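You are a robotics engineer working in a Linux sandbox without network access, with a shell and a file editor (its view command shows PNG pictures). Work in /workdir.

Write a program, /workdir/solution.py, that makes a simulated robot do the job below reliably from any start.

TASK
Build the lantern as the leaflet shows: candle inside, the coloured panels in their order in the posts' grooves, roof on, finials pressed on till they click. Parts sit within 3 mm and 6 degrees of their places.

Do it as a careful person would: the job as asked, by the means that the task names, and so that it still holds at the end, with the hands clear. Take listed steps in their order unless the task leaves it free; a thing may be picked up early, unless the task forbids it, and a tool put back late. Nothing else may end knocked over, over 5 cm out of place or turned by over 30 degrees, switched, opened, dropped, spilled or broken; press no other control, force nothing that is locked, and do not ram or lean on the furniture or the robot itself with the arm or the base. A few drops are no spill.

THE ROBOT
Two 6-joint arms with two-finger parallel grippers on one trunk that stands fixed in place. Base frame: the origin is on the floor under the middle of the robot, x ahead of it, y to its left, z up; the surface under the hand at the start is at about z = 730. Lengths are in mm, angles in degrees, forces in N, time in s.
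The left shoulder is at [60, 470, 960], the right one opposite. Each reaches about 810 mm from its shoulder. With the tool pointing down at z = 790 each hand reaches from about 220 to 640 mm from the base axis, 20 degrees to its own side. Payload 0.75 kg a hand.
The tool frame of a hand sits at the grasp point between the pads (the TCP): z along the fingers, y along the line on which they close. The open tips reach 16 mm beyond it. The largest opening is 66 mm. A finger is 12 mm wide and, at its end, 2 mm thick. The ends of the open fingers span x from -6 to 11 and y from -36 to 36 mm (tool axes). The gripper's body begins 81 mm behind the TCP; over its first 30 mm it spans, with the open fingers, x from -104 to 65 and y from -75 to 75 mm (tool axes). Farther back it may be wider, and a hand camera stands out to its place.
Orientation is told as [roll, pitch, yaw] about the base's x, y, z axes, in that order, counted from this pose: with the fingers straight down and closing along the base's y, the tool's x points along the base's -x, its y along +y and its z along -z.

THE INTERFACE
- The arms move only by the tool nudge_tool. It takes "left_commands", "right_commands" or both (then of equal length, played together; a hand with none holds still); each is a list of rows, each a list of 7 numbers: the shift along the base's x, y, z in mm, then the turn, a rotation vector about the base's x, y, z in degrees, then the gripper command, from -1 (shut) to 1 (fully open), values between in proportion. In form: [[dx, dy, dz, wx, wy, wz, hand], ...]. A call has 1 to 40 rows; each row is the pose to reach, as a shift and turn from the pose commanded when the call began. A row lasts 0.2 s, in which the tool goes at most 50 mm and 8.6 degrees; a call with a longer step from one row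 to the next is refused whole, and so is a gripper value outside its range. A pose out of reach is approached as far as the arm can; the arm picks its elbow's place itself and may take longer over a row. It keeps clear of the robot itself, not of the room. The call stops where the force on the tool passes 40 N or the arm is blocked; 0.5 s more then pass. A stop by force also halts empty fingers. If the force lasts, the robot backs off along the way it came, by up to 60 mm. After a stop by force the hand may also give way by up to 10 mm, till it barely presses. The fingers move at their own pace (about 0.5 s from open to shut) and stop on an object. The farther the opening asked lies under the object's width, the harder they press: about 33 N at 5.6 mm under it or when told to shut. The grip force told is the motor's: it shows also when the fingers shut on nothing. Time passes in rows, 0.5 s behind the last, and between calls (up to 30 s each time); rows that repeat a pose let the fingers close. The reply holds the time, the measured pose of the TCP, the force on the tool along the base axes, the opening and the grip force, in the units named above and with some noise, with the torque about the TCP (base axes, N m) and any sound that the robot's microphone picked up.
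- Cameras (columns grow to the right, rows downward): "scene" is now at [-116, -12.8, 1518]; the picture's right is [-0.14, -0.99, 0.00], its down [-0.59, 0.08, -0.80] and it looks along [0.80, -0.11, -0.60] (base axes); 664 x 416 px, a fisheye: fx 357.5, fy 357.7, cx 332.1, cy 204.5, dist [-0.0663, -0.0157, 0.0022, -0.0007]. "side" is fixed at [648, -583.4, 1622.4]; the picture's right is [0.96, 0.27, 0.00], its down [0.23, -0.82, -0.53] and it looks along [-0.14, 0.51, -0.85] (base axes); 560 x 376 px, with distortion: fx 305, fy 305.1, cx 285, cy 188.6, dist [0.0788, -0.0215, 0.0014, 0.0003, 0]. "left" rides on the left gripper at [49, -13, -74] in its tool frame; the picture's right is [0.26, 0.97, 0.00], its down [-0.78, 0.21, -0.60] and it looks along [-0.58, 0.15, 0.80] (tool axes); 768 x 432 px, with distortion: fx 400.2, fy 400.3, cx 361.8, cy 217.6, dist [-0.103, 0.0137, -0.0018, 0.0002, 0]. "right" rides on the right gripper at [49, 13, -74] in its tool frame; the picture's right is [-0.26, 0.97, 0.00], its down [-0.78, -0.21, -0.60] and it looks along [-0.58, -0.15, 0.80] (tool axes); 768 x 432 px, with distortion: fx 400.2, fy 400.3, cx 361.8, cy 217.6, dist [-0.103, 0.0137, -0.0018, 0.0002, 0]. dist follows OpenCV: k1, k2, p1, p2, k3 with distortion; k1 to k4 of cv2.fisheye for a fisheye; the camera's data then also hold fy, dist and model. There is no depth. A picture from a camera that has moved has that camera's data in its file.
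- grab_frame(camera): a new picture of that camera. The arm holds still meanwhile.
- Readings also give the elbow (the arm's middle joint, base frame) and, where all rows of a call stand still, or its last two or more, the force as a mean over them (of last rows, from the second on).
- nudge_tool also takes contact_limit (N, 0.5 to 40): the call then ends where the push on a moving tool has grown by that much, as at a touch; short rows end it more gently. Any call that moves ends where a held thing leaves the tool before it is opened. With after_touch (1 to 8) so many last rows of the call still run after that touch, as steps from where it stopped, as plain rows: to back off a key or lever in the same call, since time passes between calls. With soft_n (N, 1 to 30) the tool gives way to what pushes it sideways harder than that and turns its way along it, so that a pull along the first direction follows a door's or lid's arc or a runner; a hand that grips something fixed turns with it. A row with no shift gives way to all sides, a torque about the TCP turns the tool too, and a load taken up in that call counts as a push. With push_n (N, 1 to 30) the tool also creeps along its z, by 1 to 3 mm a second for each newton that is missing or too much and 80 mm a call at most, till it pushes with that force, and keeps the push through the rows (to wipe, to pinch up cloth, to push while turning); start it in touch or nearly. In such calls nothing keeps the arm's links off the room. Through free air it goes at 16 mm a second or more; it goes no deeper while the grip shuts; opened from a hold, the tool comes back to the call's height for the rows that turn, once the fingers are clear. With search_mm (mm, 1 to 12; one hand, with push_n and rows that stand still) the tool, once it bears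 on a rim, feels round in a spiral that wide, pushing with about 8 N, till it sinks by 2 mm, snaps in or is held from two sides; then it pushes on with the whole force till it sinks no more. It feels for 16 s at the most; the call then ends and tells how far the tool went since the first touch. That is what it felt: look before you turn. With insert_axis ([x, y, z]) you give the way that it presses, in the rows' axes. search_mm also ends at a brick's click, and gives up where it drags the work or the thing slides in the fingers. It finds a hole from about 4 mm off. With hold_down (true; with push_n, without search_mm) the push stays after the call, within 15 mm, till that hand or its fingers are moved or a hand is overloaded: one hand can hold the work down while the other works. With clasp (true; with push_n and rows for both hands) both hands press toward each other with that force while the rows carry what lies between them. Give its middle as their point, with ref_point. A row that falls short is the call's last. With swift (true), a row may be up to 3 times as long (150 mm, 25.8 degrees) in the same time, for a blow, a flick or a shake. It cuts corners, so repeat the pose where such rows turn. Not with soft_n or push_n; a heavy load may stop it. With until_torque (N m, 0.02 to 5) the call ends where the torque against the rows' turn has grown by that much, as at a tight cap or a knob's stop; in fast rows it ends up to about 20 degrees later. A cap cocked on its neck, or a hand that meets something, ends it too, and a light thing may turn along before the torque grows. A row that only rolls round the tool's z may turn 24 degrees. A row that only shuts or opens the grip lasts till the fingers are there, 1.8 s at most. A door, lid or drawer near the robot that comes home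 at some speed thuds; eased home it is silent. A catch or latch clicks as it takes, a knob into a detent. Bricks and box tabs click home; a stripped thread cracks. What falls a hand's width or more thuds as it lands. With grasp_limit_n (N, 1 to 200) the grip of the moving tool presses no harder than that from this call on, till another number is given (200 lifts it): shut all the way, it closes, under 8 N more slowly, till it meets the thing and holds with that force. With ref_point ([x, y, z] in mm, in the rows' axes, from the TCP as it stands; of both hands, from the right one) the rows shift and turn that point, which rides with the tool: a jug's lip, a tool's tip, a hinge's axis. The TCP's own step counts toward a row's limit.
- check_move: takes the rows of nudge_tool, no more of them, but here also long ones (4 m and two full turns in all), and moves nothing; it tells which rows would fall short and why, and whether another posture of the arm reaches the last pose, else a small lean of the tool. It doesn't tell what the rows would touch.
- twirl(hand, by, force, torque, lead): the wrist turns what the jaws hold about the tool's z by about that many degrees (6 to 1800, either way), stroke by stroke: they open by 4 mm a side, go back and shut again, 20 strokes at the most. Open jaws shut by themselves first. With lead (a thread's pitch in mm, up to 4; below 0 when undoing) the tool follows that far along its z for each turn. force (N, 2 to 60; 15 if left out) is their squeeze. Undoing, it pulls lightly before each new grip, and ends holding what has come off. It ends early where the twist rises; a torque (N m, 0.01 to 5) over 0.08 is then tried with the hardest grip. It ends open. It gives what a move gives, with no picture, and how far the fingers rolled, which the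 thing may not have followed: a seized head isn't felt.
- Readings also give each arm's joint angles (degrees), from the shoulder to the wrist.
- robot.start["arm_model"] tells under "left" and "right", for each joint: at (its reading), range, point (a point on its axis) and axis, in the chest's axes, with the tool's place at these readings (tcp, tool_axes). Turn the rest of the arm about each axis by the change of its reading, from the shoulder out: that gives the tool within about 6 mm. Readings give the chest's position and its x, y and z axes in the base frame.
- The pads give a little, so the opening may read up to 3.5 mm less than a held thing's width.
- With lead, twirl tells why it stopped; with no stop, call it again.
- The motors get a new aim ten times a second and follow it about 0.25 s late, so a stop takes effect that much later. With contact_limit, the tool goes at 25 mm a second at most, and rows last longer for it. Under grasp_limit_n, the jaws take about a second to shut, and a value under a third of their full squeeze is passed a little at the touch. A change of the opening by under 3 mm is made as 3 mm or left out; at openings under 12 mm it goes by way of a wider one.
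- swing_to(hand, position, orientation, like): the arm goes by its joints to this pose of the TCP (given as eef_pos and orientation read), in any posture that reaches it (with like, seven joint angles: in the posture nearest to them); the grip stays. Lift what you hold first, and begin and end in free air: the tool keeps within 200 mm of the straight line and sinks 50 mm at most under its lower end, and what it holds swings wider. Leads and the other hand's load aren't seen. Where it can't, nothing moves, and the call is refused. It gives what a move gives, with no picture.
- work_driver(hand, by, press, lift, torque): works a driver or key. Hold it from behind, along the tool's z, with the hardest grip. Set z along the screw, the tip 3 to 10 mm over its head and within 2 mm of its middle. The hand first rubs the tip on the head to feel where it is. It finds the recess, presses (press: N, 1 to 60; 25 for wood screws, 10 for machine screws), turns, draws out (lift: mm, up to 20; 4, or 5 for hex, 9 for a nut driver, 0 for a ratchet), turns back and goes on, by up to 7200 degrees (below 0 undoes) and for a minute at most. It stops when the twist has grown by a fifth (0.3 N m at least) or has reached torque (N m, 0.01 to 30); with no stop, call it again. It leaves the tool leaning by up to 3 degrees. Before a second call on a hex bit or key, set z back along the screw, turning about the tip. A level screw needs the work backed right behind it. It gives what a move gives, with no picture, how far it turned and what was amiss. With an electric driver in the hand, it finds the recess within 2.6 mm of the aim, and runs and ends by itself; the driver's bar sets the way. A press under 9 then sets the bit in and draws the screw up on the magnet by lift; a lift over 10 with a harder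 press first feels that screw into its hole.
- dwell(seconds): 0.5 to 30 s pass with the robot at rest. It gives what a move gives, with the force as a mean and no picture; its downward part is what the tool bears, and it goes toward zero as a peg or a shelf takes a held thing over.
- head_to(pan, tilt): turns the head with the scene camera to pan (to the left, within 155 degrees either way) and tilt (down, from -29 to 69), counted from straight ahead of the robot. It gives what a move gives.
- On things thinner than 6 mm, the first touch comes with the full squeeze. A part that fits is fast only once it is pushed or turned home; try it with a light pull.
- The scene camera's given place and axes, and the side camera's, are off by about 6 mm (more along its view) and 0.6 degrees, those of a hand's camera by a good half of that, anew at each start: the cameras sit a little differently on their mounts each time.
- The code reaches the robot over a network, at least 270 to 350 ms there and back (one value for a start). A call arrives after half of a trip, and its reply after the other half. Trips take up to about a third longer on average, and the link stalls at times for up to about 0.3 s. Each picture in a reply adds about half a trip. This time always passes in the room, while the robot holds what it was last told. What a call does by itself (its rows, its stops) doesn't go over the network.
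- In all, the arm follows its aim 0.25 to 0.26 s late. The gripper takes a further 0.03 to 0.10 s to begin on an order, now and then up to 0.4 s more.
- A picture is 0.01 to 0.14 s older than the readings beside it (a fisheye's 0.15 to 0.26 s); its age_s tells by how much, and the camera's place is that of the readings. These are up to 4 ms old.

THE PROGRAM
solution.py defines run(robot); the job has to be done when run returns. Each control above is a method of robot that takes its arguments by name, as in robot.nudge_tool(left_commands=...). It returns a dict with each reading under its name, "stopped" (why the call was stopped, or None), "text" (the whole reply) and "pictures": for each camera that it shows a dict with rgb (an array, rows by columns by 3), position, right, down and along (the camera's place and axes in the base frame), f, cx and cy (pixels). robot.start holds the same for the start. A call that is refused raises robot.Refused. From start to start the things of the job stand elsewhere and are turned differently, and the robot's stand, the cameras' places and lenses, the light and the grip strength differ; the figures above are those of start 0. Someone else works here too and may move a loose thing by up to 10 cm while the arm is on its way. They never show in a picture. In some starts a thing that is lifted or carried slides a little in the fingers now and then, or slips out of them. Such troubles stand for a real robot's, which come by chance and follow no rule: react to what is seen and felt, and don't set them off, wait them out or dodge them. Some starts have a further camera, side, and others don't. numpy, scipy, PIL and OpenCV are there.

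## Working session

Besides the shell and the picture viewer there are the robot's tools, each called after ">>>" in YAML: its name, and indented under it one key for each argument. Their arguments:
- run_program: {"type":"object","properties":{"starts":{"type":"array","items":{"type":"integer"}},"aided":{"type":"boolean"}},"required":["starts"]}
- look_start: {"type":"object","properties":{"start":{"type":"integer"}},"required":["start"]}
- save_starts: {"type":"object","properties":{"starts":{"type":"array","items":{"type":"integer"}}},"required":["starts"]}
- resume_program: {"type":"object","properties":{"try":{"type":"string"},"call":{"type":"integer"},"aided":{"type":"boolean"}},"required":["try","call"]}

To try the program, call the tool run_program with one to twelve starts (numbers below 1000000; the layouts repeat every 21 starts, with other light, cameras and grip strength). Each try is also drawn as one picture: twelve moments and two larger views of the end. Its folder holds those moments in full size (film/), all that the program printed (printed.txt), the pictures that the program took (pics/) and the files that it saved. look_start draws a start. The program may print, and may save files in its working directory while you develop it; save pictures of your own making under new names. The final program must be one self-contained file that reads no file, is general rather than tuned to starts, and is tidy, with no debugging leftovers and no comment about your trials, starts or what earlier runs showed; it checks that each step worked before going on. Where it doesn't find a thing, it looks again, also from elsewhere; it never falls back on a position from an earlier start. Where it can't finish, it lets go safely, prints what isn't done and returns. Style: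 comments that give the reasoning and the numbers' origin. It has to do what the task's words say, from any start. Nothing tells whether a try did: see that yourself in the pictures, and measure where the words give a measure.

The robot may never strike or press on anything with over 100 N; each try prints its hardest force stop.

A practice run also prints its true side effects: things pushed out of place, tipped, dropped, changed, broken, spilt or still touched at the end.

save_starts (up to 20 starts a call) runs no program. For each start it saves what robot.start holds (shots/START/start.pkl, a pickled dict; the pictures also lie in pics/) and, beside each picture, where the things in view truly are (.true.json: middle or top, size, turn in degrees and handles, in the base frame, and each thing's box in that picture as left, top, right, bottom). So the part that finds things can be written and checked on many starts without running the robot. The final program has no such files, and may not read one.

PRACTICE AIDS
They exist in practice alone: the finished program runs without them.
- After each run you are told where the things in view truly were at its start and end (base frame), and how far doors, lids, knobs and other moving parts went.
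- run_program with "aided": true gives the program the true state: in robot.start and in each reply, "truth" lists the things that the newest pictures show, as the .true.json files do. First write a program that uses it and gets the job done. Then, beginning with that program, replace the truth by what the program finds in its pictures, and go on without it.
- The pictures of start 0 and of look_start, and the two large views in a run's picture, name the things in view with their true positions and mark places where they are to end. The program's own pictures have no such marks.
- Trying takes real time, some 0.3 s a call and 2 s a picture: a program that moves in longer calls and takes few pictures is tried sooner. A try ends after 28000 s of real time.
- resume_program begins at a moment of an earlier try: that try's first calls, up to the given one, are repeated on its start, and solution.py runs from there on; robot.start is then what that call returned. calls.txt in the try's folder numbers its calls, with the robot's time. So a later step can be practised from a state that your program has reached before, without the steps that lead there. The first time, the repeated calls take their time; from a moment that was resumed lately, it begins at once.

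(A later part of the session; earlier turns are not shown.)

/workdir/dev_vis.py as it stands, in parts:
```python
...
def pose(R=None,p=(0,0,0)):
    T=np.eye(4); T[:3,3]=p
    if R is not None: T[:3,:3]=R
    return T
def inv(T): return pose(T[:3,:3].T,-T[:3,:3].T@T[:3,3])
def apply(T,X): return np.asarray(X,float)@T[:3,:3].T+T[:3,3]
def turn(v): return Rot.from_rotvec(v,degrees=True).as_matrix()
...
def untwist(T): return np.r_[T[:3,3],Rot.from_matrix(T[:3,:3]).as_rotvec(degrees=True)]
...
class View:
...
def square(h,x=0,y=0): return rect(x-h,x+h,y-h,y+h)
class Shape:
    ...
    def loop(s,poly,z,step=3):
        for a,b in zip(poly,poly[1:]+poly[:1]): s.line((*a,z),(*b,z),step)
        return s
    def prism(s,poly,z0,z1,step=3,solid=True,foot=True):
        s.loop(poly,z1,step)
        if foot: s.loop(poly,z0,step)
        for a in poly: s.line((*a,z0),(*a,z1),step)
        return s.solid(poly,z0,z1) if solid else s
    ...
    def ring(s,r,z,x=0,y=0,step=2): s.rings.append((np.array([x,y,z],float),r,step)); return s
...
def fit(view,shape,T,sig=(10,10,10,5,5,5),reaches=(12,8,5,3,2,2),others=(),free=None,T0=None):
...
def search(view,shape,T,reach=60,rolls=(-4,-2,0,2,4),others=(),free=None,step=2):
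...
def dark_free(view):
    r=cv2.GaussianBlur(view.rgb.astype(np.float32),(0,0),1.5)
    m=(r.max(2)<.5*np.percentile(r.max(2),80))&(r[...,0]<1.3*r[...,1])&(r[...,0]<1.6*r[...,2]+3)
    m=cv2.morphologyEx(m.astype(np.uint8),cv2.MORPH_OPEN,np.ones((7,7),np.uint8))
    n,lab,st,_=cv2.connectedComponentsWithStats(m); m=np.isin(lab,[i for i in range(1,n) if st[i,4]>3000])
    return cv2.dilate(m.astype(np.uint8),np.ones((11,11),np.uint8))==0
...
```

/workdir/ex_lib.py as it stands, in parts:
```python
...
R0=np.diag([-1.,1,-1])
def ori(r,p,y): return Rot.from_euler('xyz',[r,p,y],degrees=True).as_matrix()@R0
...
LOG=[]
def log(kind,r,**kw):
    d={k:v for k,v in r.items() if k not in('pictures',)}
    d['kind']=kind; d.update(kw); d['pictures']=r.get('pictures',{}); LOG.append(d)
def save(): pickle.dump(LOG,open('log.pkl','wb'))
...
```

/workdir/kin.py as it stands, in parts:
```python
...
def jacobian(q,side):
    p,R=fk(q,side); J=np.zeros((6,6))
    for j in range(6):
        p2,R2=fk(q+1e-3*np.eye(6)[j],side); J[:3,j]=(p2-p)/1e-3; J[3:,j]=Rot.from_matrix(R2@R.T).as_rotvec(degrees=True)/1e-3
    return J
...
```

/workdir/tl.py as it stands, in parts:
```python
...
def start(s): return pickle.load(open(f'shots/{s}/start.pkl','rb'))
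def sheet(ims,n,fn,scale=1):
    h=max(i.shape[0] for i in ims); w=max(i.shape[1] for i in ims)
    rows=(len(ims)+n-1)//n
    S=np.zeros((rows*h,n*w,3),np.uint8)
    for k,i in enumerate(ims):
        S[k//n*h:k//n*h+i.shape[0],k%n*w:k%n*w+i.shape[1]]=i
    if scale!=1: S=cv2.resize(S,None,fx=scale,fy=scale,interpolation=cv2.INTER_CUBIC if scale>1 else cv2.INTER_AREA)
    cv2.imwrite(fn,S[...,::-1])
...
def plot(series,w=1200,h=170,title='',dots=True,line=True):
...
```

```bash
cd /workdir; cat > ex_arm.py <<'E'
PLAY=np.array([.2,1.1,.6,.15,.3,.2])
class Arm:
    def __init__(s,robot,side):
        s.robot=robot; s.side=side; s.reply=robot.start; s.grip=1.; s.cmd=s.read(); s.centre=np.zeros(6); s.play=PLAY.copy()
    def read(s): return pose(ori(*s.reply[s.side+'_orientation']),s.reply[s.side+'_eef_pos'])
    def ik(s,T): return ik(T[:3,3],T[:3,:3],s.side)
    def fk(s,q): p,R=fk(q,s.side); return pose(R,p)
    def send(s,poses,**kw):
        for k in range(0,len(poses),40):
            part=poses[k:k+40]
            rows=[[*map(float,T[:3,3]-s.cmd[:3,3]),*map(float,untwist(pose(T[:3,:3]@s.cmd[:3,:3].T))[3:]),s.grip] for T in part]
            before=s.read(); s.reply=s.robot.nudge_tool(**{s.side+'_commands':rows},**kw); s.cmd=part[-1]
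            log('go',s.reply,side=s.side,cmds=part,before=before)
            if s.reply['stopped']: print('STOP',s.reply['stopped'])
    def move(s,G,v=30,w=6,relax=True,hold=2):
        A=s.read(); d=G[:3,3]-A[:3,3]; r=untwist(pose(G[:3,:3]@A[:3,:3].T))[3:]
        n=int(max(1,np.ceil(np.linalg.norm(d)/v),np.ceil(np.linalg.norm(r)/w)))
        Q=np.array([s.ik(pose(turn(r*k/n)@A[:3,:3],A[:3,3]+d*k/n)) for k in range(n+1)])
        lag=np.zeros(6); out=[]
        for k in range(1,n+1):
            dq=Q[k]-Q[k-1]; lag=np.clip(lag+dq/.03*s.play,-s.play,s.play)
            if k==1: out.append(Q[0]+s.centre+.8*lag)
            out.append(Q[k]+s.centre+lag)
        out+=[out[-1]]*hold
        if relax: out.append(Q[-1]+s.centre)
        s.send([s.fk(q) for q in out])
        err=s.ik(s.read())-Q[-1]; LOG[-1].update(goal=G,Q=Q,lag=lag,centre=s.centre.copy(),err=err)
        moved=np.abs(s.ik(s.read())-Q[0])>.05
        s.centre-=.6*err*moved
        return untwist(inv(G)@s.read())
    def pic(s):
        r=s.robot.grab_frame(camera=s.side); log('pic',{**s.reply,**r},side=s.side); return View(r['pictures'][s.side])
E
cat > ex_main.py <<'E'
def base(A=74,a=68,h=8.5,c=50.7,s=5.3,r=13.9):
    S=Shape().prism(square(A),0,h,5).prism(square(a),h,22,4).ring(r,22)
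    for x in(-c,c):
        for y in(-c,c): S.loop(square(s,x,y),22,2)
    return S
def run(robot):
    np.set_printoptions(suppress=True,linewidth=200,precision=1)
    log('start',robot.start)
    L=Arm(robot,'left'); R=Arm(robot,'right'); rng=np.random.default_rng(0)
    t=[t for t in robot.start['truth'] if t['name']=='lantern base'][0]
    B=pose(turn([0,0,(t['yaw']+45)%90-45]),(*t['centre'][:2],730)); c=B[:3,3].copy()
    at=lambda p,yaw,lean:pose(turn([0,0,yaw])@turn([0,-lean,0])@R0,p)
    L.move(at((330,330,1000),0,0))
    G=at(c+[-40,-20,110],20,20); R.move(at(G[:3,3]+[-50,0,100],20,20)); R.move(G)
    for k in range(10):
        G2=G.copy(); G2[:3,3]+=rng.uniform(-8,8,3); G2[:3,:3]=turn(rng.uniform(-1,1,3))@G[:3,:3]
        print([R.move(G2,v=6)[:3] for i in range(3)],R.centre); v=R.pic()
    sh=base(); free=dark_free(v); sc,T=search(v,sh,inv(v.T)@B,70,rolls=(-6,-3,0,3,6),free=free); T,q,H=fit(v,sh,T,free=free,reaches=(16,12,8,5,3,2,2),sig=(20,20,20,10,10,10))
    E=B@inv(T)@inv(v.T); p=R.read()[:3,3]; d=apply(E,p)-p; Re=E[:3,:3]; print('q',q,d,untwist(E)[3:])
    rd=lambda T:pose(Re.T@T[:3,:3],T[:3,3]-d)
    R.grip=-1
    def tip(p,yaw,lean): T=at(p,yaw,lean); T[:3,3]-=16*T[:3,2]; return rd(T)
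    for i in range(3): print(R.move(tip(c+[0,0,35],36,25),v=15))
    R.pic()
    print(R.move(tip(c+[0,0,14],36,25),v=4)); R.pic()
    for f in(.1,.4,.7,1):
        print(R.move(tip(c+[(320-c[0])*f,0,14],36,25-15*f),v=8),R.reply['right_contact_force'],[(t['centre'],t['yaw']) for t in R.reply['truth'] if t['name']=='lantern base'])
    print(R.move(tip([320,10,744],36,10),v=8),R.reply['right_contact_force']); R.pic()
    R.move(tip([320,10,800],36,10),v=8); R.grip=1
    c=np.array([325,0,730.])
    for A,sg in((R,1),(L,-1)):
        A.move(at((330,-150*sg,950),0,0))
        for yaw,lean,dist in[(0,0,200),(30,0,170),(60,0,200),(90,0,220),(90,25,200),(60,25,250),(30,25,170),(0,10,170),(-30,0,200),(-60,0,200),(20,-10,300),(60,10,320),(120,10,200),(150,0,200)]:
            T=at((0,0,0),yaw*sg,lean); ray=T[:3,:3]@[-.45,-.13*sg,.88]; T[:3,3]=c+[0,0,22]-ray*dist-T[:3,:3]@[49,13*sg,-74]
            if np.linalg.norm(T[:3,3]-200*T[:3,2]-[60,-470*sg,960])>590 or T[2,3]<790: print('skip',yaw,lean,dist); continue
            print(A.side,A.move(rd(T) if A is R else T)); A.pic()
        A.move(at((330,-200*sg,950),0,0)); A.move(at((330,-330*sg,1000),0,0))
    robot.head_to(pan=0,tilt=50); log('pic',robot.grab_frame(camera='scene'),side='scene')
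    save()
E
(cat ex_lib.py dev_vis.py; grep -v ex_lib kin.py; cat ex_arm.py ex_main.py) > solution.py
```

```text
(no output)
```

>>> run_program:
  starts: [20,7]
  aided: true

```text
start 20: the program ran to its end; ended at 244 s after 120 calls; force stops 0; side effects: none; picture: runs/006_start20/film.png
truly, at the start (base frame, mm): lantern base middle [591.0, -98.0, 741.0], turned -177.0 degrees; candle holder middle [304.0, 189.0, 745.0], turned 35.0 degrees; battery candle middle [498.0, 193.0, 754.0], turned -90.0 degrees; grooved post middle [593.0, 253.0, 812.0], turned -90.0 degrees; red panel middle [552.0, -279.0, 792.0], turned -92.0 degrees; grooved post middle [593.0, 193.0, 812.0], turned 0.0 degrees; yellow panel middle [464.0, -276.0, 792.0], turned -92.0 degrees; grooved post middle [593.0, 133.0, 812.0], turned 0.0 degrees; green panel middle [596.0, -281.0, 792.0], turned -92.0 degrees; grooved post middle [593.0, 73.0, 812.0], turned -90.0 degrees; blue panel middle [508.0, -278.0, 792.0], turned -92.0 degrees; domed roof middle [526.0, -418.0, 766.0], turned -92.0 degrees; brass finial middle [473.0, 123.0, 751.0], turned -90.0 degrees; brass finial middle [473.0, 68.0, 751.0], turned -90.0 degrees; brass finial middle [525.0, 123.0, 751.0], turned -90.0 degrees; brass finial middle [525.0, 68.0, 751.0], turned -90.0 degrees
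truly, at the end (base frame, mm): lantern base middle [313.0, -2.0, 741.0], turned 178.0 degrees; candle holder middle [304.0, 189.0, 745.0], turned 35.0 degrees; battery candle middle [498.0, 193.0, 754.0], turned -90.0 degrees; grooved post middle [593.0, 253.0, 812.0], turned -90.0 degrees; red panel middle [552.0, -279.0, 792.0], turned -92.0 degrees; grooved post middle [593.0, 193.0, 812.0], turned 0.0 degrees; yellow panel middle [464.0, -276.0, 792.0], turned -92.0 degrees; grooved post middle [593.0, 133.0, 812.0], turned 0.0 degrees; green panel middle [596.0, -281.0, 792.0], turned -92.0 degrees; grooved post middle [593.0, 73.0, 812.0], turned -90.0 degrees; blue panel middle [508.0, -278.0, 792.0], turned -92.0 degrees; domed roof middle [526.0, -418.0, 766.0], turned -92.0 degrees; brass finial middle [473.0, 123.0, 751.0], turned -90.0 degrees; brass finial middle [473.0, 68.0, 751.0], turned -90.0 degrees; brass finial middle [525.0, 123.0, 751.0], turned -90.0 degrees; brass finial middle [525.0, 68.0, 751.0], turned -90.0 degrees
7]), array([-0.1,  0.9, -1.9]), array([ 0.8, -1.4, -0.4])] [ 0.3 -0.5 -1.2 -1.   0.4  0.8]
[array([1. , 1.6, 0.1]), array([-3.2,  0.5, -2.7]), array([ 1.2, -0.3,  1. ])] [ 0.3 -0.4 -1.3 -1.1  0.7  0.8]
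[array([-0.3, -1. ,  3. ]), array([ 1.6,  1.2, -0.2]), array([-2. , -1.2, -1.8])] [ 0.3 -0.6 -1.2 -1.   0.7  0.6]
[array([ 0.5,  0.4, -1.2]), array([-1.2, -0.1, -0.7]), array([2.5, 0.6, 2.2])] [ 0.2 -0.6 -1.2 -0.8  0.6  0.7]
[array([-0.6,  0.6, -1. ]), array([ 0.2, -1. , -0.8]), array([-4. ,  1.1, -3.4])] [ 0.2 -0.5 -1.  -0.7  0.6  0.6]
[array([ 3.2, -0.8,  2.5]), array([-1. ,  0.6, -1.2]), array([ 0.7, -0.4,  0.1])] [ 0.2 -0.5 -1.2 -0.9  0.6  0.9]
[array([-1.3,  0.8, -3. ]), array([-0.6, -1.3, -0.7]), array([ 2.5, -0.3,  2.1])] [ 0.2 -0.3 -1.3 -0.7  0.5  0.6]
[array([ 0.6, -0.9,  2.3]), array([1.1, 0.9, 0.6]), array([-4.4, -1.5, -2.7])] [ 0.3 -0.5 -1.  -0.7  0.5  0.6]
q 0.9886363636363636 [-1.2  9.3  6.1] [-4.8 -3.3  5.5]
[ 0.2  0.6 -0.5 -0.5 -0.1 -0.1]
[ 0.5  1.3 -0.6 -0.3  0.1 -0.2]
[ 1.  -0.3 -0.5  0.1  0.2  0. ]
[-9.3  0.4 -6.8 -0.1 -1.   0.2]
[-6.5 -1.2 -8.  -0.1 -1.3 -0.3] [-1.9, -2.7, 4.2] [([563.0, -100.0, 741.0], -178.0)]
[-6.7  0.1 -6.7 -0.1 -1.2  0.1] [-1.1, -3.5, 6.4] [([482.0, -100.0, 741.0], -179.0)]
[-5.5  0.5 -5.6 -0.2 -0.7  0.1] [0.7, -3.9, 6.9] [([402.0, -101.0, 741.0], 178.0)]
[-4.   0.  -4.8  0.1 -0.8 -0.1] [1.2, -2.2, 11.4] [([321.0, -103.0, 741.0], 175.0)]
[-2.  -2.8 -3.2  0.5 -0.4 -0.1] [2.3, -3.7, 16.4]
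right [ 1.8 -1.2  8.9  0.7 -0.   0.3]
right [ 2.  -1.8  3.3 -0.   0.5  0.3]
right [ 0.9 -0.3  0.9 -0.5  0.8  0.2]
right [-0.7 -0.5 -0.9 -0.7  0.2 -0. ]
right [ 0.1  1.  -2.7 -0.7 -0.  -0.2]
right [-2.8  2.7 -3.4 -0.8 -1.3 -0.3]
right [-0.7  3.5 -1.5 -0.6 -1.2 -0.4]
right [ 0.4 -1.1  2.7  0.4 -1.   0.5]
right [-0.   0.   1.3  0.2 -0.8  0.3]
right [-0.1  1.  -0.5 -0.1 -0.7 -0.1]
right [-1.   1.6  1.4 -1.1  0.1 -0.1]
right [-2.3  0.8 -4.5 -0.9 -0.1  0.3]
right [ 1.7  0.5  1.9 -1.8  0.3  0.1]
right [-1.3  0.6  1.2 -1.  -0.2 -0.2]
left [ 3.1  4.8  2.6 -0.4 -0.4  0.1]
left [ 0.1  1.5  4.8  0.3  0.6 -0.1]
left [ 1.7  0.1  2.9  0.5  1.1 -0.2]
left [-2.6  0.1  0.   1.   0.2 -0.1]
left [-1.2 -0.8 -2.6  0.8  0.   0.5]
left [-2.8 -2.9 -4.2  1.2 -1.3  0.6]
left [ 1.7 -3.1 -0.   0.6 -1.4  0.3]
left [-0.4  1.2  1.  -0.  -1.1 -0.7]
left [-1.   0.3  1.8 -0.1 -1.  -0.2]
left [-0.6  0.8  1.4 -0.1 -0.9 -0.2]
left [-1.  -2.3  2.7  1.   0.6  0.2]
left [-3.7 -0.1 -7.7  1.1 -0.3  0.1]
left [ 1.8 -0.8  1.6  1.9  0.5 -0.3]
left [-1.3  0.   1.2  0.9  0.2  0.3]

start 7: the program ran to its end; ended at 230 s after 120 calls; force stops 0; side effects: none; picture: runs/006_start7/film.png
truly, at the start (base frame, mm): lantern base middle [554.0, -115.0, 741.0], turned -83.0 degrees; candle holder middle [484.0, 352.0, 745.0], turned -100.0 degrees; battery candle middle [382.0, 223.0, 748.0], turned 177.0 degrees; grooved post middle [593.0, 253.0, 812.0], turned -90.0 degrees; red panel middle [566.0, -281.0, 792.0], turned -89.0 degrees; grooved post middle [593.0, 193.0, 812.0], turned 0.0 degrees; yellow panel middle [478.0, -283.0, 792.0], turned -89.0 degrees; grooved post middle [593.0, 133.0, 812.0], turned 0.0 degrees; green panel middle [610.0, -281.0, 792.0], turned -89.0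 degrees; grooved post middle [593.0, 73.0, 812.0], turned -90.0 degrees; blue panel middle [522.0, -282.0, 792.0], turned -89.0 degrees; domed roof middle [548.0, -422.0, 766.0], turned -89.0 degrees; brass finial middle [473.0, 123.0, 751.0], turned -90.0 degrees; brass finial middle [473.0, 68.0, 751.0], turned -90.0 degrees; brass finial middle [525.0, 123.0, 751.0], turned -90.0 degrees; brass finial middle [525.0, 68.0, 751.0], turned -90.0 degrees
truly, at the end (base frame, mm): lantern base middle [326.0, 3.0, 741.0], turned -86.0 degrees; candle holder middle [484.0, 352.0, 745.0], turned -100.0 degrees; battery candle middle [382.0, 223.0, 748.0], turned 177.0 degrees; grooved post middle [593.0, 253.0, 812.0], turned -90.0 degrees; red panel middle [566.0, -281.0, 792.0], turned -89.0 degrees; grooved post middle [593.0, 193.0, 812.0], turned 0.0 degrees; yellow panel middle [478.0, -283.0, 792.0], turned -89.0 degrees; grooved post middle [593.0, 133.0, 812.0], turned 0.0 degrees; green panel middle [610.0, -281.0, 792.0], turned -89.0 degrees; grooved post middle [593.0, 73.0, 812.0], turned -90.0 degrees; blue panel middle [522.0, -282.0, 792.0], turned -89.0 degrees; domed roof middle [548.0, -422.0, 766.0], turned -89.0 degrees; brass finial middle [473.0, 123.0, 751.0], turned -90.0 degrees; brass finial middle [473.0, 68.0, 751.0], turned -90.0 degrees; brass finial middle [525.0, 123.0, 751.0], turned -90.0 degrees; brass finial middle [525.0, 68.0, 751.0], turned -90.0 degrees
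7,  2.6]), array([-3.1, -0.7, -1.3]), array([3.3, 1. , 1.1])] [ 0.3 -0.3 -1.3 -1.1  0.5  1.2]
[array([-1.7, -0.9, -2.3]), array([-1.5,  1.8, -2.5]), array([ 1.3, -1.1,  0. ])] [ 0.3 -0.1 -1.6 -1.   0.7  1.1]
[array([-1.9,  0.5,  1.1]), array([ 0.4,  0.8, -0.1]), array([-0.6, -0.6,  0.1])] [ 0.3 -0.3 -1.2 -1.1  0.7  1. ]
[array([ 0.2,  0.4, -2.6]), array([-3.4,  0. , -2.5]), array([ 1.6, -0.1,  0.7])] [ 0.3 -0.1 -1.1 -1.1  0.4  1. ]
[array([-0.7, -1.3,  1.5]), array([1. , 1.1, 1.3]), array([-1.2,  0.1,  0. ])] [ 0.4 -0.3 -0.9 -1.1  0.5  1.2]
[array([2.8, 0.7, 1. ]), array([-0.2, -1.1, -0.5]), array([-0.8,  0.7, -0.4])] [ 0.4 -0.3 -1.2 -1.3  0.6  1.4]
[array([-1.5,  0.7, -2.2]), array([ 1.3, -0.9, -0.6]), array([-1.1,  0.4, -1.4])] [ 0.3  0.1 -1.3 -1.1  0.5  1.2]
[array([ 1.1, -0.1,  2.7]), array([1.7, 1.4, 1.1]), array([-3.6, -0.7, -1.5])] [ 0.3 -0.2 -1.  -1.1  0.5  1. ]
q 0.9615384615384616 [-0.6 -7.2  0.8] [-0.   0.3  1.2]
[ 0.9  1.3  0.4 -0.7  0.3 -0.1]
[ 3.   1.   1.  -0.2  0.2 -0.2]
[ 0.5 -1.  -0.5  0.   0.4  0. ]
[-1.8  1.3 -2.5 -0.1 -0.2 -0.2]
[-2.9 -2.4 -2.  -0.1 -0.7 -0.1] [-1.3, -2.3, 2.9] [([534.0, -117.0, 741.0], -84.0)]
[-0.9 -1.2 -1.5  0.3 -0.2  0. ] [1.8, 0.0, 0.6] [([462.0, -119.0, 741.0], -86.0)]
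[-0.6 -0.2 -0.9  0.2 -0.  -0.1] [-1.4, -2.4, 0.2] [([392.0, -119.0, 741.0], -88.0)]
[-0.8 -0.6 -0.7  0.2 -0.4  0.3] [-0.2, -3.1, 0.7] [([325.0, -119.0, 741.0], -87.0)]
[-1.8 -1.3 -2.8  0.3 -0.7  0.2] [-3.6, -7.2, 3.7]
right [ 1.6 -1.1  2.7  0.4 -0.7 -0.2]
right [ 1.8 -1.6  4.2 -0.3  0.7  0.3]
right [ 0.8 -0.1  0.4 -0.5  1.  -0. ]
right [-1.6 -1.7 -0.5 -0.5  0.   0.3]
right [-3.4  2.  -2.8 -1.2 -0.3 -0.6]
right [-3.6  3.8 -4.4 -1.  -1.3 -0.5]
right [-0.3  2.2 -1.2 -0.6 -1.6 -0.1]
right [ 0.4 -0.4  1.6  0.2 -1.2  0.4]
right [ 0.  -0.8 -0.1  0.2 -1.1  0.2]
right [-1.3  0.6  2.   0.1 -1.   0.1]
right [-1.7  1.6  4.7 -1.   0.7 -0.2]
right [-1.9  0.2 -6.2 -1.1 -0.4 -0.1]
right [ 1.9  0.8  0.8 -1.9  0.   0.3]
right [-1.7 -0.5  1.4 -1.2  0.1 -0.1]
left [ 3.4  2.7  5.6 -0.6 -0.1  0.1]
left [ 1.4  2.1  4.8  0.1  0.3 -0. ]
left [ 0.5  2.   1.8  0.4  0.9 -0.2]
left [ 1.4  0.4 -0.8  0.9  0.6  0.1]
left [-1.8 -1.  -2.6  0.6 -0.4  0.2]
left [-4.4 -3.4 -3.6  0.9 -1.2  0.2]
left [ 0.  -2.1  0.5  0.5 -1.4  0.2]
left [ 1.   0.5  1.  -0.3 -0.9 -0.3]
left [-0.2  0.4  1.  -0.2 -0.8 -0. ]
left [-1.5 -0.7  3.3 -0.2 -1.  -0.1]
left [-0.8 -2.8  0.9  1.4  0.1  0.1]
left [-1.9  1.6 -5.   1.1 -0.2 -0.2]
left [ 1.1 -1.2  1.4  1.7 -0.  -0.3]
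left [-2.2 -0.3 -0.2  1.2  0.2  0.1]
```

```bash
cd /workdir
python3 - <<'E'
from tl import *
from kin import *
np.set_printoptions(suppress=True,linewidth=200,precision=2)
S=[[] for j in range(6)]; S2=[[] for j in range(6)]
for s in [20,7]:
    L=[l for l in pickle.load(open(f'runs/006_start{s}/log.pkl','rb')) if l['kind']=='go' and l['side']=='right'][2:32]
    X=[];Y=[];U=[]
    for l in L:
        q0=l['Q'][0]; q1=l['Q'][-1]+l['err']; c=l['cmds'][-2]; qc=ik(c[:3,3],c[:3,:3],'right')
        X.append(qc-q0); Y.append(q1-q0); U.append(qc-q1)
    X=np.array(X);Y=np.array(Y);U=np.array(U)
    for j in range(6): S[j].append((X[:,j],Y[:,j]))
sheet([plot(S[j],w=400,h=300,title=f'j{j} moved vs cmd-q0',line=False) for j in range(6)],3,'v/a.png')
E
```

```text
(no output)
```

View /workdir/v/a.png

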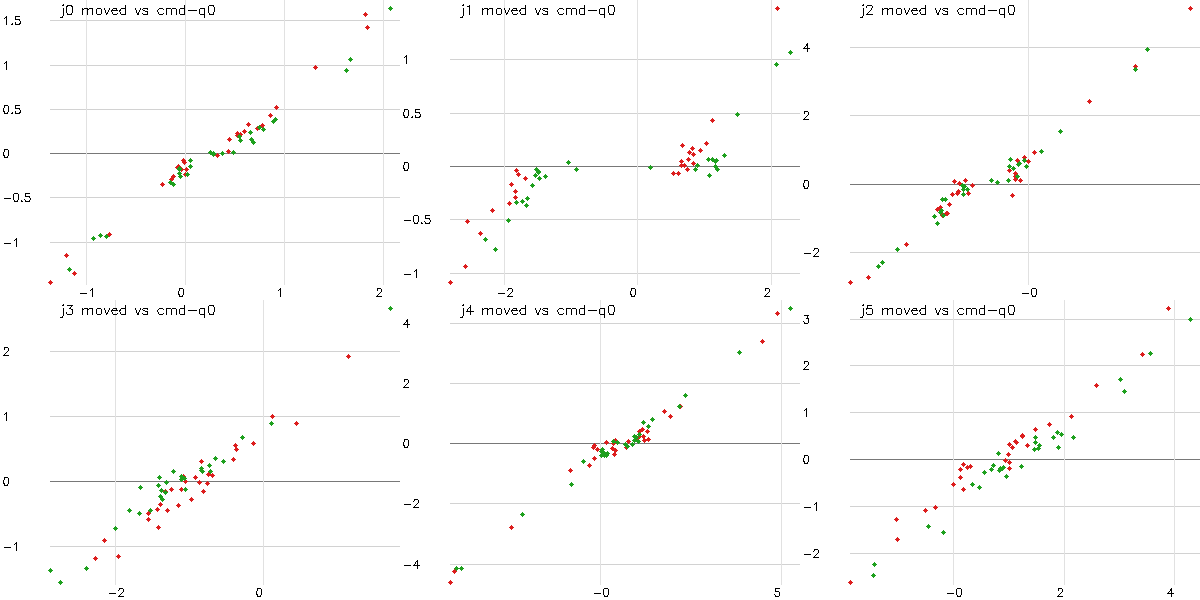

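```bash
cd /workdir; cat > ex_main.py <<'E'
def run(robot):
    np.set_printoptions(suppress=True,linewidth=200,precision=1)
    log('start',robot.start)
    L=Arm(robot,'left'); R=Arm(robot,'right'); rng=np.random.default_rng(0)
    at=lambda p,yaw,lean:pose(turn([0,0,yaw])@turn([0,-lean,0])@R0,p)
    L.move(at((330,330,1000),0,0))
    R.move(at((330,-20,950),20,10)); R.centre[:]=0
    G=at((330,-20,850),20,10); R.move(G); R.centre[:]=0
    q0=R.ik(G); amp=np.array([.8,2,1.5,.8,1,.8]); c=np.array([0,0,-.7,0,.3,0])
    def to(q,n=1,tag=''):
        R.send([R.fk(q)]*n); LOG[-1].update(tag=tag,qc=q.copy())
    for f in np.r_[np.linspace(0,1,11),np.linspace(1,-1,21)[1:],np.linspace(-1,1,21)[1:],np.linspace(1,-1,21)[1:]]: to(q0+c+amp*f,1,'tri')
    for k in range(24):
        q=R.ik(R.read()); sg=rng.choice([-1,1],6); 
        to(q+c+sg*(PLAY+rng.uniform(-.2,.6,6)),1,'step'); qc=LOG[-1]['qc']
        to(qc,1,'hold'); to(qc,1,'hold2'); to(R.ik(R.read())+c,1,'relax')
    save()
E
(cat ex_lib.py dev_vis.py; grep -v ex_lib kin.py; cat ex_arm.py ex_main.py) > solution.py
```

```text
(no output)
```

>>> run_program:
  starts: [20,7]

```text
start 20: the program ran to its end; ended at 196 s after 170 calls; force stops 0; side effects: none; picture: runs/007_start20/film.png
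truly, at the start (base frame, mm): lantern base middle [591.0, -98.0, 741.0], turned -177.0 degrees; candle holder middle [304.0, 189.0, 745.0], turned 35.0 degrees; battery candle middle [498.0, 193.0, 754.0], turned -90.0 degrees; grooved post middle [593.0, 253.0, 812.0], turned -90.0 degrees; red panel middle [552.0, -279.0, 792.0], turned -92.0 degrees; grooved post middle [593.0, 193.0, 812.0], turned 0.0 degrees; yellow panel middle [464.0, -276.0, 792.0], turned -92.0 degrees; grooved post middle [593.0, 133.0, 812.0], turned 0.0 degrees; green panel middle [596.0, -281.0, 792.0], turned -92.0 degrees; grooved post middle [593.0, 73.0, 812.0], turned -90.0 degrees; blue panel middle [508.0, -278.0, 792.0], turned -92.0 degrees; domed roof middle [526.0, -418.0, 766.0], turned -92.0 degrees; brass finial middle [473.0, 123.0, 751.0], turned -90.0 degrees; brass finial middle [473.0, 68.0, 751.0], turned -90.0 degrees; brass finial middle [525.0, 123.0, 751.0], turned -90.0 degrees; brass finial middle [525.0, 68.0, 751.0], turned -90.0 degrees
truly, at the end (base frame, mm): lantern base middle [591.0, -98.0, 741.0], turned -177.0 degrees; candle holder middle [304.0, 189.0, 745.0], turned 35.0 degrees; battery candle middle [498.0, 193.0, 754.0], turned -90.0 degrees; grooved post middle [593.0, 253.0, 812.0], turned -90.0 degrees; red panel middle [552.0, -279.0, 792.0], turned -92.0 degrees; grooved post middle [593.0, 193.0, 812.0], turned 0.0 degrees; yellow panel middle [464.0, -276.0, 792.0], turned -92.0 degrees; grooved post middle [593.0, 133.0, 812.0], turned 0.0 degrees; green panel middle [596.0, -281.0, 792.0], turned -92.0 degrees; grooved post middle [593.0, 73.0, 812.0], turned -90.0 degrees; blue panel middle [508.0, -278.0, 792.0], turned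 -92.0 degrees; domed roof middle [526.0, -418.0, 766.0], turned -92.0 degrees; brass finial middle [473.0, 123.0, 751.0], turned -90.0 degrees; brass finial middle [473.0, 68.0, 751.0], turned -90.0 degrees; brass finial middle [525.0, 123.0, 751.0], turned -90.0 degrees; brass finial middle [525.0, 68.0, 751.0], turned -90.0 degrees

start 7: the program ran to its end; ended at 181 s after 170 calls; force stops 0; side effects: none; picture: runs/007_start7/film.png
truly, at the start (base frame, mm): lantern base middle [554.0, -115.0, 741.0], turned -83.0 degrees; candle holder middle [484.0, 352.0, 745.0], turned -100.0 degrees; battery candle middle [382.0, 223.0, 748.0], turned 177.0 degrees; grooved post middle [593.0, 253.0, 812.0], turned -90.0 degrees; red panel middle [566.0, -281.0, 792.0], turned -89.0 degrees; grooved post middle [593.0, 193.0, 812.0], turned 0.0 degrees; yellow panel middle [478.0, -283.0, 792.0], turned -89.0 degrees; grooved post middle [593.0, 133.0, 812.0], turned 0.0 degrees; green panel middle [610.0, -281.0, 792.0], turned -89.0 degrees; grooved post middle [593.0, 73.0, 812.0], turned -90.0 degrees; blue panel middle [522.0, -282.0, 792.0], turned -89.0 degrees; domed roof middle [548.0, -422.0, 766.0], turned -89.0 degrees; brass finial middle [473.0, 123.0, 751.0], turned -90.0 degrees; brass finial middle [473.0, 68.0, 751.0], turned -90.0 degrees; brass finial middle [525.0, 123.0, 751.0], turned -90.0 degrees; brass finial middle [525.0, 68.0, 751.0], turned -90.0 degrees
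truly, at the end (base frame, mm): lantern base middle [554.0, -115.0, 741.0], turned -83.0 degrees; candle holder middle [484.0, 352.0, 745.0], turned -100.0 degrees; battery candle middle [382.0, 223.0, 748.0], turned 177.0 degrees; grooved post middle [593.0, 253.0, 812.0], turned -90.0 degrees; red panel middle [566.0, -281.0, 792.0], turned -89.0 degrees; grooved post middle [593.0, 193.0, 812.0], turned 0.0 degrees; yellow panel middle [478.0, -283.0, 792.0], turned -89.0 degrees; grooved post middle [593.0, 133.0, 812.0], turned 0.0 degrees; green panel middle [610.0, -281.0, 792.0], turned -89.0 degrees; grooved post middle [593.0, 73.0, 812.0], turned -90.0 degrees; blue panel middle [522.0, -282.0, 792.0], turned -89.0 degrees; domed roof middle [548.0, -422.0, 766.0], turned -89.0 degrees; brass finial middle [473.0, 123.0, 751.0], turned -90.0 degrees; brass finial middle [473.0, 68.0, 751.0], turned -90.0 degrees; brass finial middle [525.0, 123.0, 751.0], turned -90.0 degrees; brass finial middle [525.0, 68.0, 751.0], turned -90.0 degrees
```

```bash
cd /workdir; python3 - <<'E'
from tl import *
from kin import *
np.set_printoptions(suppress=True,linewidth=200,precision=2)
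S=[[] for j in range(6)]; S2=[[] for j in range(6)]
for s in [20,7]:
    L=[l for l in pickle.load(open(f'runs/007_start{s}/log.pkl','rb')) if 'tag' in l]
    Q=np.array([ik(np.array(l['right_eef_pos']),ori(*l['right_orientation']),'right') for l in L]); C=np.array([l['qc'] for l in L]); tag=np.array([l['tag'] for l in L])
    JA=np.array([np.delete(l['right_joint angles'],2) for l in L]); print('ik-joint reading',(Q-JA).mean(0),(Q-JA).std(0))
    t=tag=='tri'; i=np.where(tag=='step')[0]
    for j in range(6):
        S[j].append((C[t,j]-C[0,j],Q[t,j]-C[0,j]))
        if s==20:
            for k in (0,1,3): S2[j].append((C[i,j]-Q[i-1,j],Q[i+k,j]-Q[i-1,j]))
    X=np.array([l['right_eef_pos'] for l in L]); print('creep hold',(X[i+1]-X[i]).std(0),'hold2',(X[i+2]-X[i+1]).std(0),'relax',(X[i+3]-X[i+2]).std(0),(X[i+3]-X[i+2]).mean(0))
sheet([plot(S[j],w=400,h=260,title=f'j{j}') for j in range(6)]+[plot(S2[j],w=400,h=260,title=f'j{j}',line=False) for j in range(6)],3,'v/a.png')
E
```

```text
ik-joint reading [-0.   -0.04  0.02 -0.04 -0.01  0.06] [0.04 0.04 0.05 0.05 0.06 0.05]
creep hold [0.51 0.79 0.89] hold2 [0.19 0.21 0.35] relax [0.5  0.75 0.77] [-0.57 -0.08 -0.77]
ik-joint reading [-0.   -0.04  0.02 -0.03 -0.01  0.07] [0.03 0.04 0.06 0.05 0.06 0.05]
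creep hold [0.38 0.47 0.8 ] hold2 [0.19 0.21 0.35] relax [0.37 0.49 0.71] [-1.03 -0.28 -0.9 ]
```

View /workdir/v/a.png

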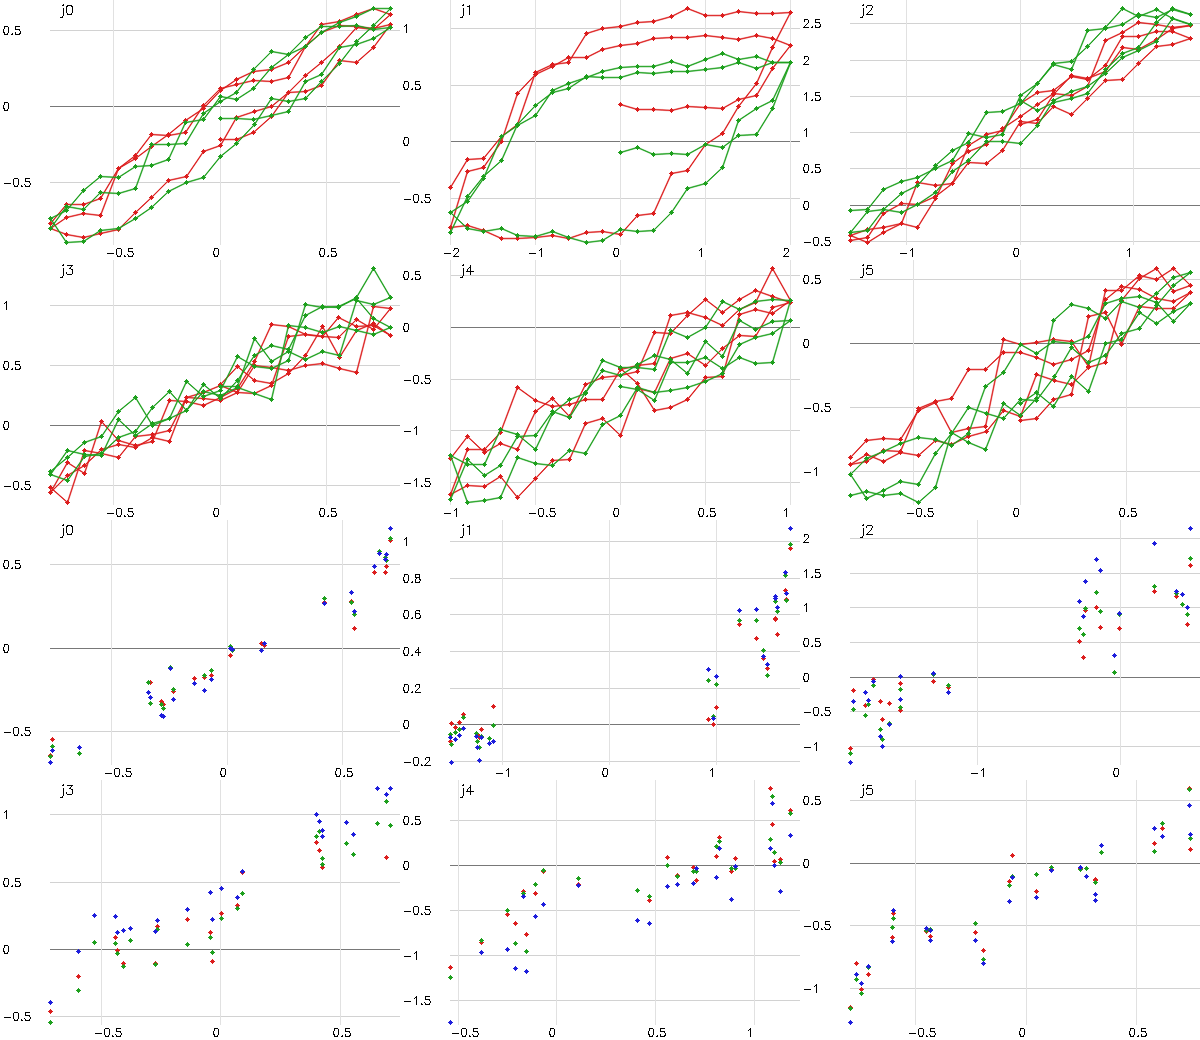

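```bash
cd /workdir; python3 - <<'E'
from tl import *
from kin import *
from scipy.optimize import least_squares
np.set_printoptions(suppress=True,linewidth=200,precision=2)
ims=[]
for s in [20,7]:
    L=[l for l in pickle.load(open(f'runs/007_start{s}/log.pkl','rb')) if 'tag' in l]
    Q=np.array([ik(np.array(l['right_eef_pos']),ori(*l['right_orientation']),'right') for l in L]); C=np.array([l['qc'] for l in L]); tag=np.array([l['tag'] for l in L])
    J=jacobian(Q[0],'right')
    def sim(x):
        h,c,a=x[:6],x[6:12],x[12:18]; q=Q[0].copy(); out=[]
        for u in C:
            q=np.clip(q,u-c-h,u-c+h); q=q+a*(u-c-q); out.append(q)
        return np.array(out)
    f=lambda x:np.r_[((sim(x)-Q)@J.T*[1,1,1,3,3,3]).ravel()]
    r=least_squares(f,np.r_[PLAY if 0 else [.2,1.1,.4,.1,.2,.2],(C-Q).mean(0),[.05]*6]); print(r.x.reshape(3,6))
    E=(Q-sim(r.x)); print('joint',E.std(0),'cart',(E@J.T).std(0)); print(np.corrcoef(E.T))
    ims+=[plot(list((E@J.T).T[:3]),title='pos res'),plot(list((E@J.T).T[3:]),title='rot res')]
sheet(ims,1,'v/a.png')
E
```

```text
[[ 0.17  1.16  0.21  0.03  0.11  0.19]
 [ 0.09 -0.17 -1.07 -0.26  0.62  0.26]
 [ 0.18  0.03  0.02  0.14  0.06  0.12]]
joint [0.08 0.16 0.27 0.13 0.21 0.16] cart [0.71 0.88 1.04 0.17 0.13 0.11]
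[[ 1.    0.04 -0.04 -0.37 -0.02  0.58]
 [ 0.04  1.   -0.73 -0.01  0.59 -0.1 ]
 [-0.04 -0.73  1.    0.01 -0.78  0.03]
 [-0.37 -0.01  0.01  1.    0.01 -0.54]
 [-0.02  0.59 -0.78  0.01  1.   -0.13]
 [ 0.58 -0.1   0.03 -0.54 -0.13  1.  ]]
[[ 0.16  1.26  0.21  0.07 -0.02  0.11]
 [ 0.16  0.15 -1.31 -0.41  0.64  0.41]
 [ 0.08  0.02 -0.27  0.29 -0.3  -0.01]]
joint [0.06 0.13 0.2  0.15 0.25 0.16] cart [0.54 0.7  1.08 0.17 0.16 0.12]
[[ 1.    0.1  -0.03 -0.72 -0.05  0.63]
 [ 0.1   1.   -0.45 -0.27  0.08  0.08]
 [-0.03 -0.45  1.    0.07 -0.61  0.11]
 [-0.72 -0.27  0.07  1.    0.24 -0.58]
 [-0.05  0.08 -0.61  0.24  1.   -0.12]
 [ 0.63  0.08  0.11 -0.58 -0.12  1.  ]]
```

View /workdir/v/a.png

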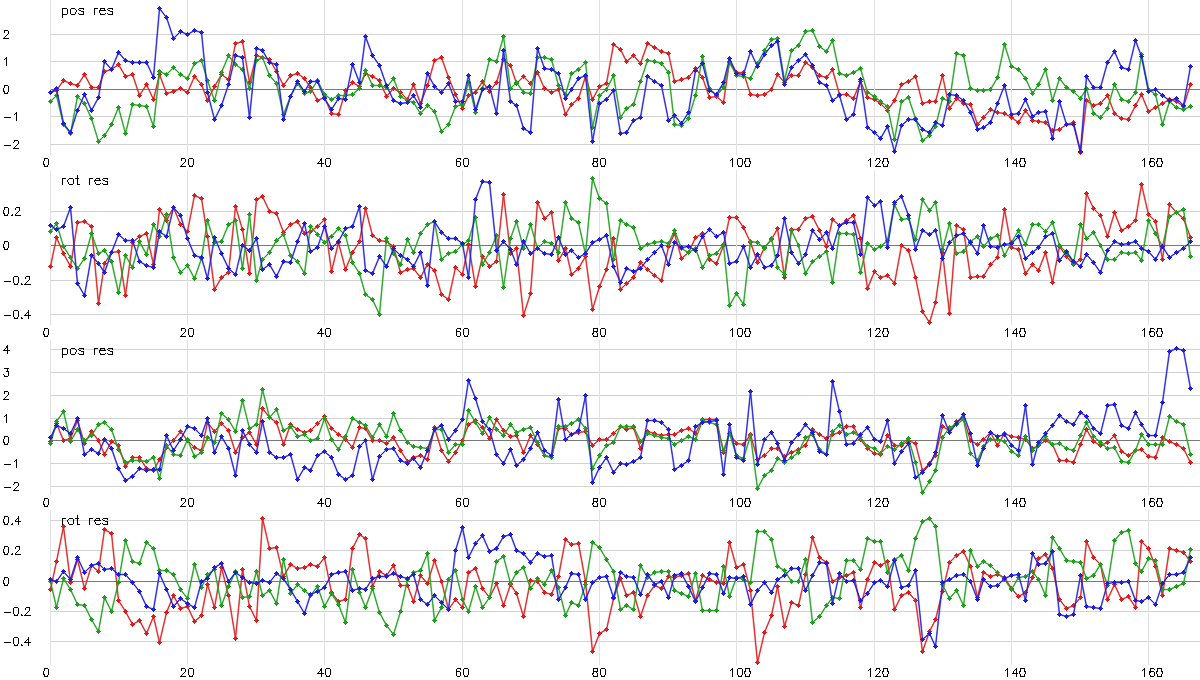

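```bash
cd /workdir; python3 - <<'E'
from tl import *
from kin import *
from scipy.optimize import least_squares
np.set_printoptions(suppress=True,linewidth=200,precision=2)
for s in [21,42,20]:
    L=[l for l in pickle.load(open(f'runs/004_start{s}/log.pkl','rb')) if l['kind'] in('go',) and l['side']=='right'][2:62]
    Q=np.array([ik(np.array(l['right_eef_pos']),ori(*l['right_orientation']),'right') for l in L]); C=np.array([ik(l['p'],l['R'],'right') for l in L])
    J=jacobian(Q[0],'right')
    def sim(x):
        h,c,a=x[:6],x[6:12],x[12:18]; q=Q[0].copy(); out=[]
        for u in C:
            q=np.clip(q,u-c-h,u-c+h); q=q+a*(u-c-q); out.append(q)
        return np.array(out)
    f=lambda x:np.r_[((sim(x)-Q)@J.T*[1,1,1,3,3,3]).ravel()]
    r=least_squares(f,np.r_[[.2,1.1,.4,.1,.2,.2],(C-Q).mean(0),[.05]*6]); print(r.x.reshape(3,6))
    E=(Q-sim(r.x)); print('joint',E.std(0),'cart',(E@J.T).std(0))
L=[l for l in pickle.load(open(f'runs/007_start7/log.pkl','rb')) if 'tag' in l]
for l in L[8:34]:
    q=ik(np.array(l['right_eef_pos']),ori(*l['right_orientation']),'right'); print(round(l['time'],1),q-l['qc'],np.array(l['right_eef_pos'])-l['cmds'][-1][:3,3],l['right_contact_force'],l['right_wrist_torque'])
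E
```

```text
[[ 0.21  0.87  0.47  0.13  0.24  0.19]
 [ 0.15  0.34 -0.83 -0.32  0.19  0.23]
 [ 0.21 -0.1   0.09  0.04  0.27  0.07]]
joint [0.04 0.08 0.14 0.03 0.13 0.06] cart [0.39 0.33 0.65 0.05 0.06 0.04]
[[ 0.17  1.03  0.61  0.1   0.45  0.18]
 [ 0.14  0.21 -0.92 -0.36  0.44  0.48]
 [ 0.15  0.05  0.27  0.03  0.47  0.13]]
joint [0.06 0.09 0.15 0.03 0.15 0.1 ] cart [0.44 0.49 0.57 0.07 0.07 0.05]
[[ 0.25  1.12  0.32  0.1   0.23  0.24]
 [ 0.12  0.06 -0.6  -0.22  0.19  0.07]
 [ 0.31  0.1  -0.27 -0.01  0.04  0.25]]
joint [0.06 0.1  0.14 0.04 0.15 0.15] cart [0.48 0.45 0.67 0.06 0.09 0.12]
17.5 [-0.23 -1.53  1.31  0.4  -1.15 -0.49] [ 0.4  -0.66  7.34] [1.3, 2.1, 3.1] [0.02, -0.03, 0.01]
18.5 [-0.27 -1.5   1.36  0.29 -1.23 -0.47] [ 1.   -0.94  6.93] [1.1, 0.6, 2.1] [0.08, -0.09, 0.05]
19.5 [-0.28 -1.3   1.13  0.27 -0.74 -0.49] [ 0.8  -1.8   6.09] [-1.7, -2.2, 1.3] [0.17, -0.11, 0.04]
20.6 [-0.22 -1.1   1.34  0.59 -0.63 -0.55] [-1.5  -2.94  3.13] [0.8, 2.2, 1.8] [-0.2, 0.02, 0.0]
21.6 [-0.11 -0.84  1.39  0.43 -0.55 -0.32] [-2.4  -3.66  0.64] [-0.1, -0.1, 1.1] [-0.18, 0.08, -0.04]
22.6 [-0.03 -0.67  1.58  0.43 -0.53 -0.2 ] [-3.69 -4.66 -1.85] [-4.1, -6.4, -1.0] [0.12, -0.05, -0.01]
23.6 [ 0.04 -0.42  1.6   0.51 -0.35 -0.13] [-5.08 -5.35 -4.27] [-1.3, -2.5, 0.3] [-0.12, 0.11, -0.01]
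24.7 [ 0.05 -0.27  1.69  0.52 -0.5  -0.09] [-5.36 -5.53 -6.09] [-2.0, -2.8, 0.1] [-0.17, 0.07, -0.04]
25.7 [ 0.02 -0.13  1.81  0.31 -0.5  -0.27] [-5.04 -6.78 -7.94] [-2.4, -2.7, -0.5] [-0.22, 0.08, -0.06]
26.7 [ 0.02  0.11  1.42  0.43 -0.33 -0.24] [-4.71 -5.63 -8.29] [-1.7, -3.0, -2.3] [0.08, -0.03, -0.03]
27.7 [-0.04  0.27  1.64  0.42 -0.61 -0.15] [ -4.58  -6.35 -10.77] [-0.8, 1.0, -1.9] [-0.22, 0.1, 0.0]
28.8 [-0.04  0.46  1.53  0.3  -0.48 -0.15] [ -4.35  -6.66 -12.05] [-0.8, -1.1, -1.2] [-0.15, 0.12, -0.03]
29.8 [ 0.06  0.66  1.41  0.23 -0.38 -0.01] [ -4.91  -6.25 -13.25] [-1.1, -2.5, -2.6] [0.0, -0.09, 0.01]
30.8 [-0.    0.82  1.44  0.42 -0.22 -0.15] [ -5.37  -7.23 -15.07] [-1.8, -2.7, -2.4] [0.03, -0.04, 0.02]
31.9 [ 0.05  0.97  1.57  0.29 -0.43 -0.18] [ -5.62  -7.29 -17.1 ] [0.2, 0.0, -2.9] [-0.2, 0.13, -0.03]
33.0 [-0.1   1.12  1.31  0.52 -0.39 -0.47] [ -4.47  -6.74 -17.24] [-1.1, -0.1, -2.9] [0.03, 0.0, -0.01]
34.0 [-0.06  1.26  1.35  0.47 -0.43 -0.47] [ -4.81  -6.86 -18.8 ] [-0.1, -0.9, -4.2] [0.04, -0.07, 0.02]
35.1 [ 0.01  1.23  1.3   0.35 -0.68 -0.35] [ -4.45  -5.48 -18.18] [4.3, 5.4, -2.7] [-0.2, 0.09, -0.03]
36.1 [ 0.01  1.35  1.17  0.38 -0.43 -0.26] [ -4.68  -5.67 -18.76] [-1.6, -1.4, -4.6] [0.19, -0.11, 0.02]
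37.1 [ 0.1   1.45  1.21  0.33 -0.29 -0.22] [ -5.61  -6.05 -20.06] [0.4, 0.7, -4.8] [-0.01, 0.02, 0.04]
38.2 [ 0.09  1.28  1.14  0.39 -0.52 -0.21] [ -4.93  -4.61 -18.08] [2.6, 4.6, -2.1] [-0.18, 0.15, -0.06]
39.2 [ 0.04  1.28  1.26  0.26 -0.42 -0.18] [ -4.65  -5.75 -18.8 ] [2.0, 4.4, -3.4] [-0.14, 0.1, -0.04]
40.2 [ 0.07  1.38  1.13  0.39 -0.23 -0.23] [ -5.16  -5.48 -19.25] [0.6, -0.3, -4.5] [0.05, -0.04, 0.02]
41.4 [-0.17  1.03  1.01  0.51 -0.79 -0.49] [ -2.25  -3.75 -15.  ] [3.3, 5.0, -2.6] [0.06, -0.05, 0.03]
42.4 [-0.25  0.82  1.14  0.4  -0.87 -0.51] [ -1.43  -4.41 -13.58] [5.4, 9.0, -1.5] [-0.14, 0.07, 0.0]
43.4 [-0.25  0.64  0.96  0.31 -0.95 -0.52] [ -0.41  -3.25 -10.76] [3.2, 5.1, -1.9] [0.13, -0.03, 0.02]
```

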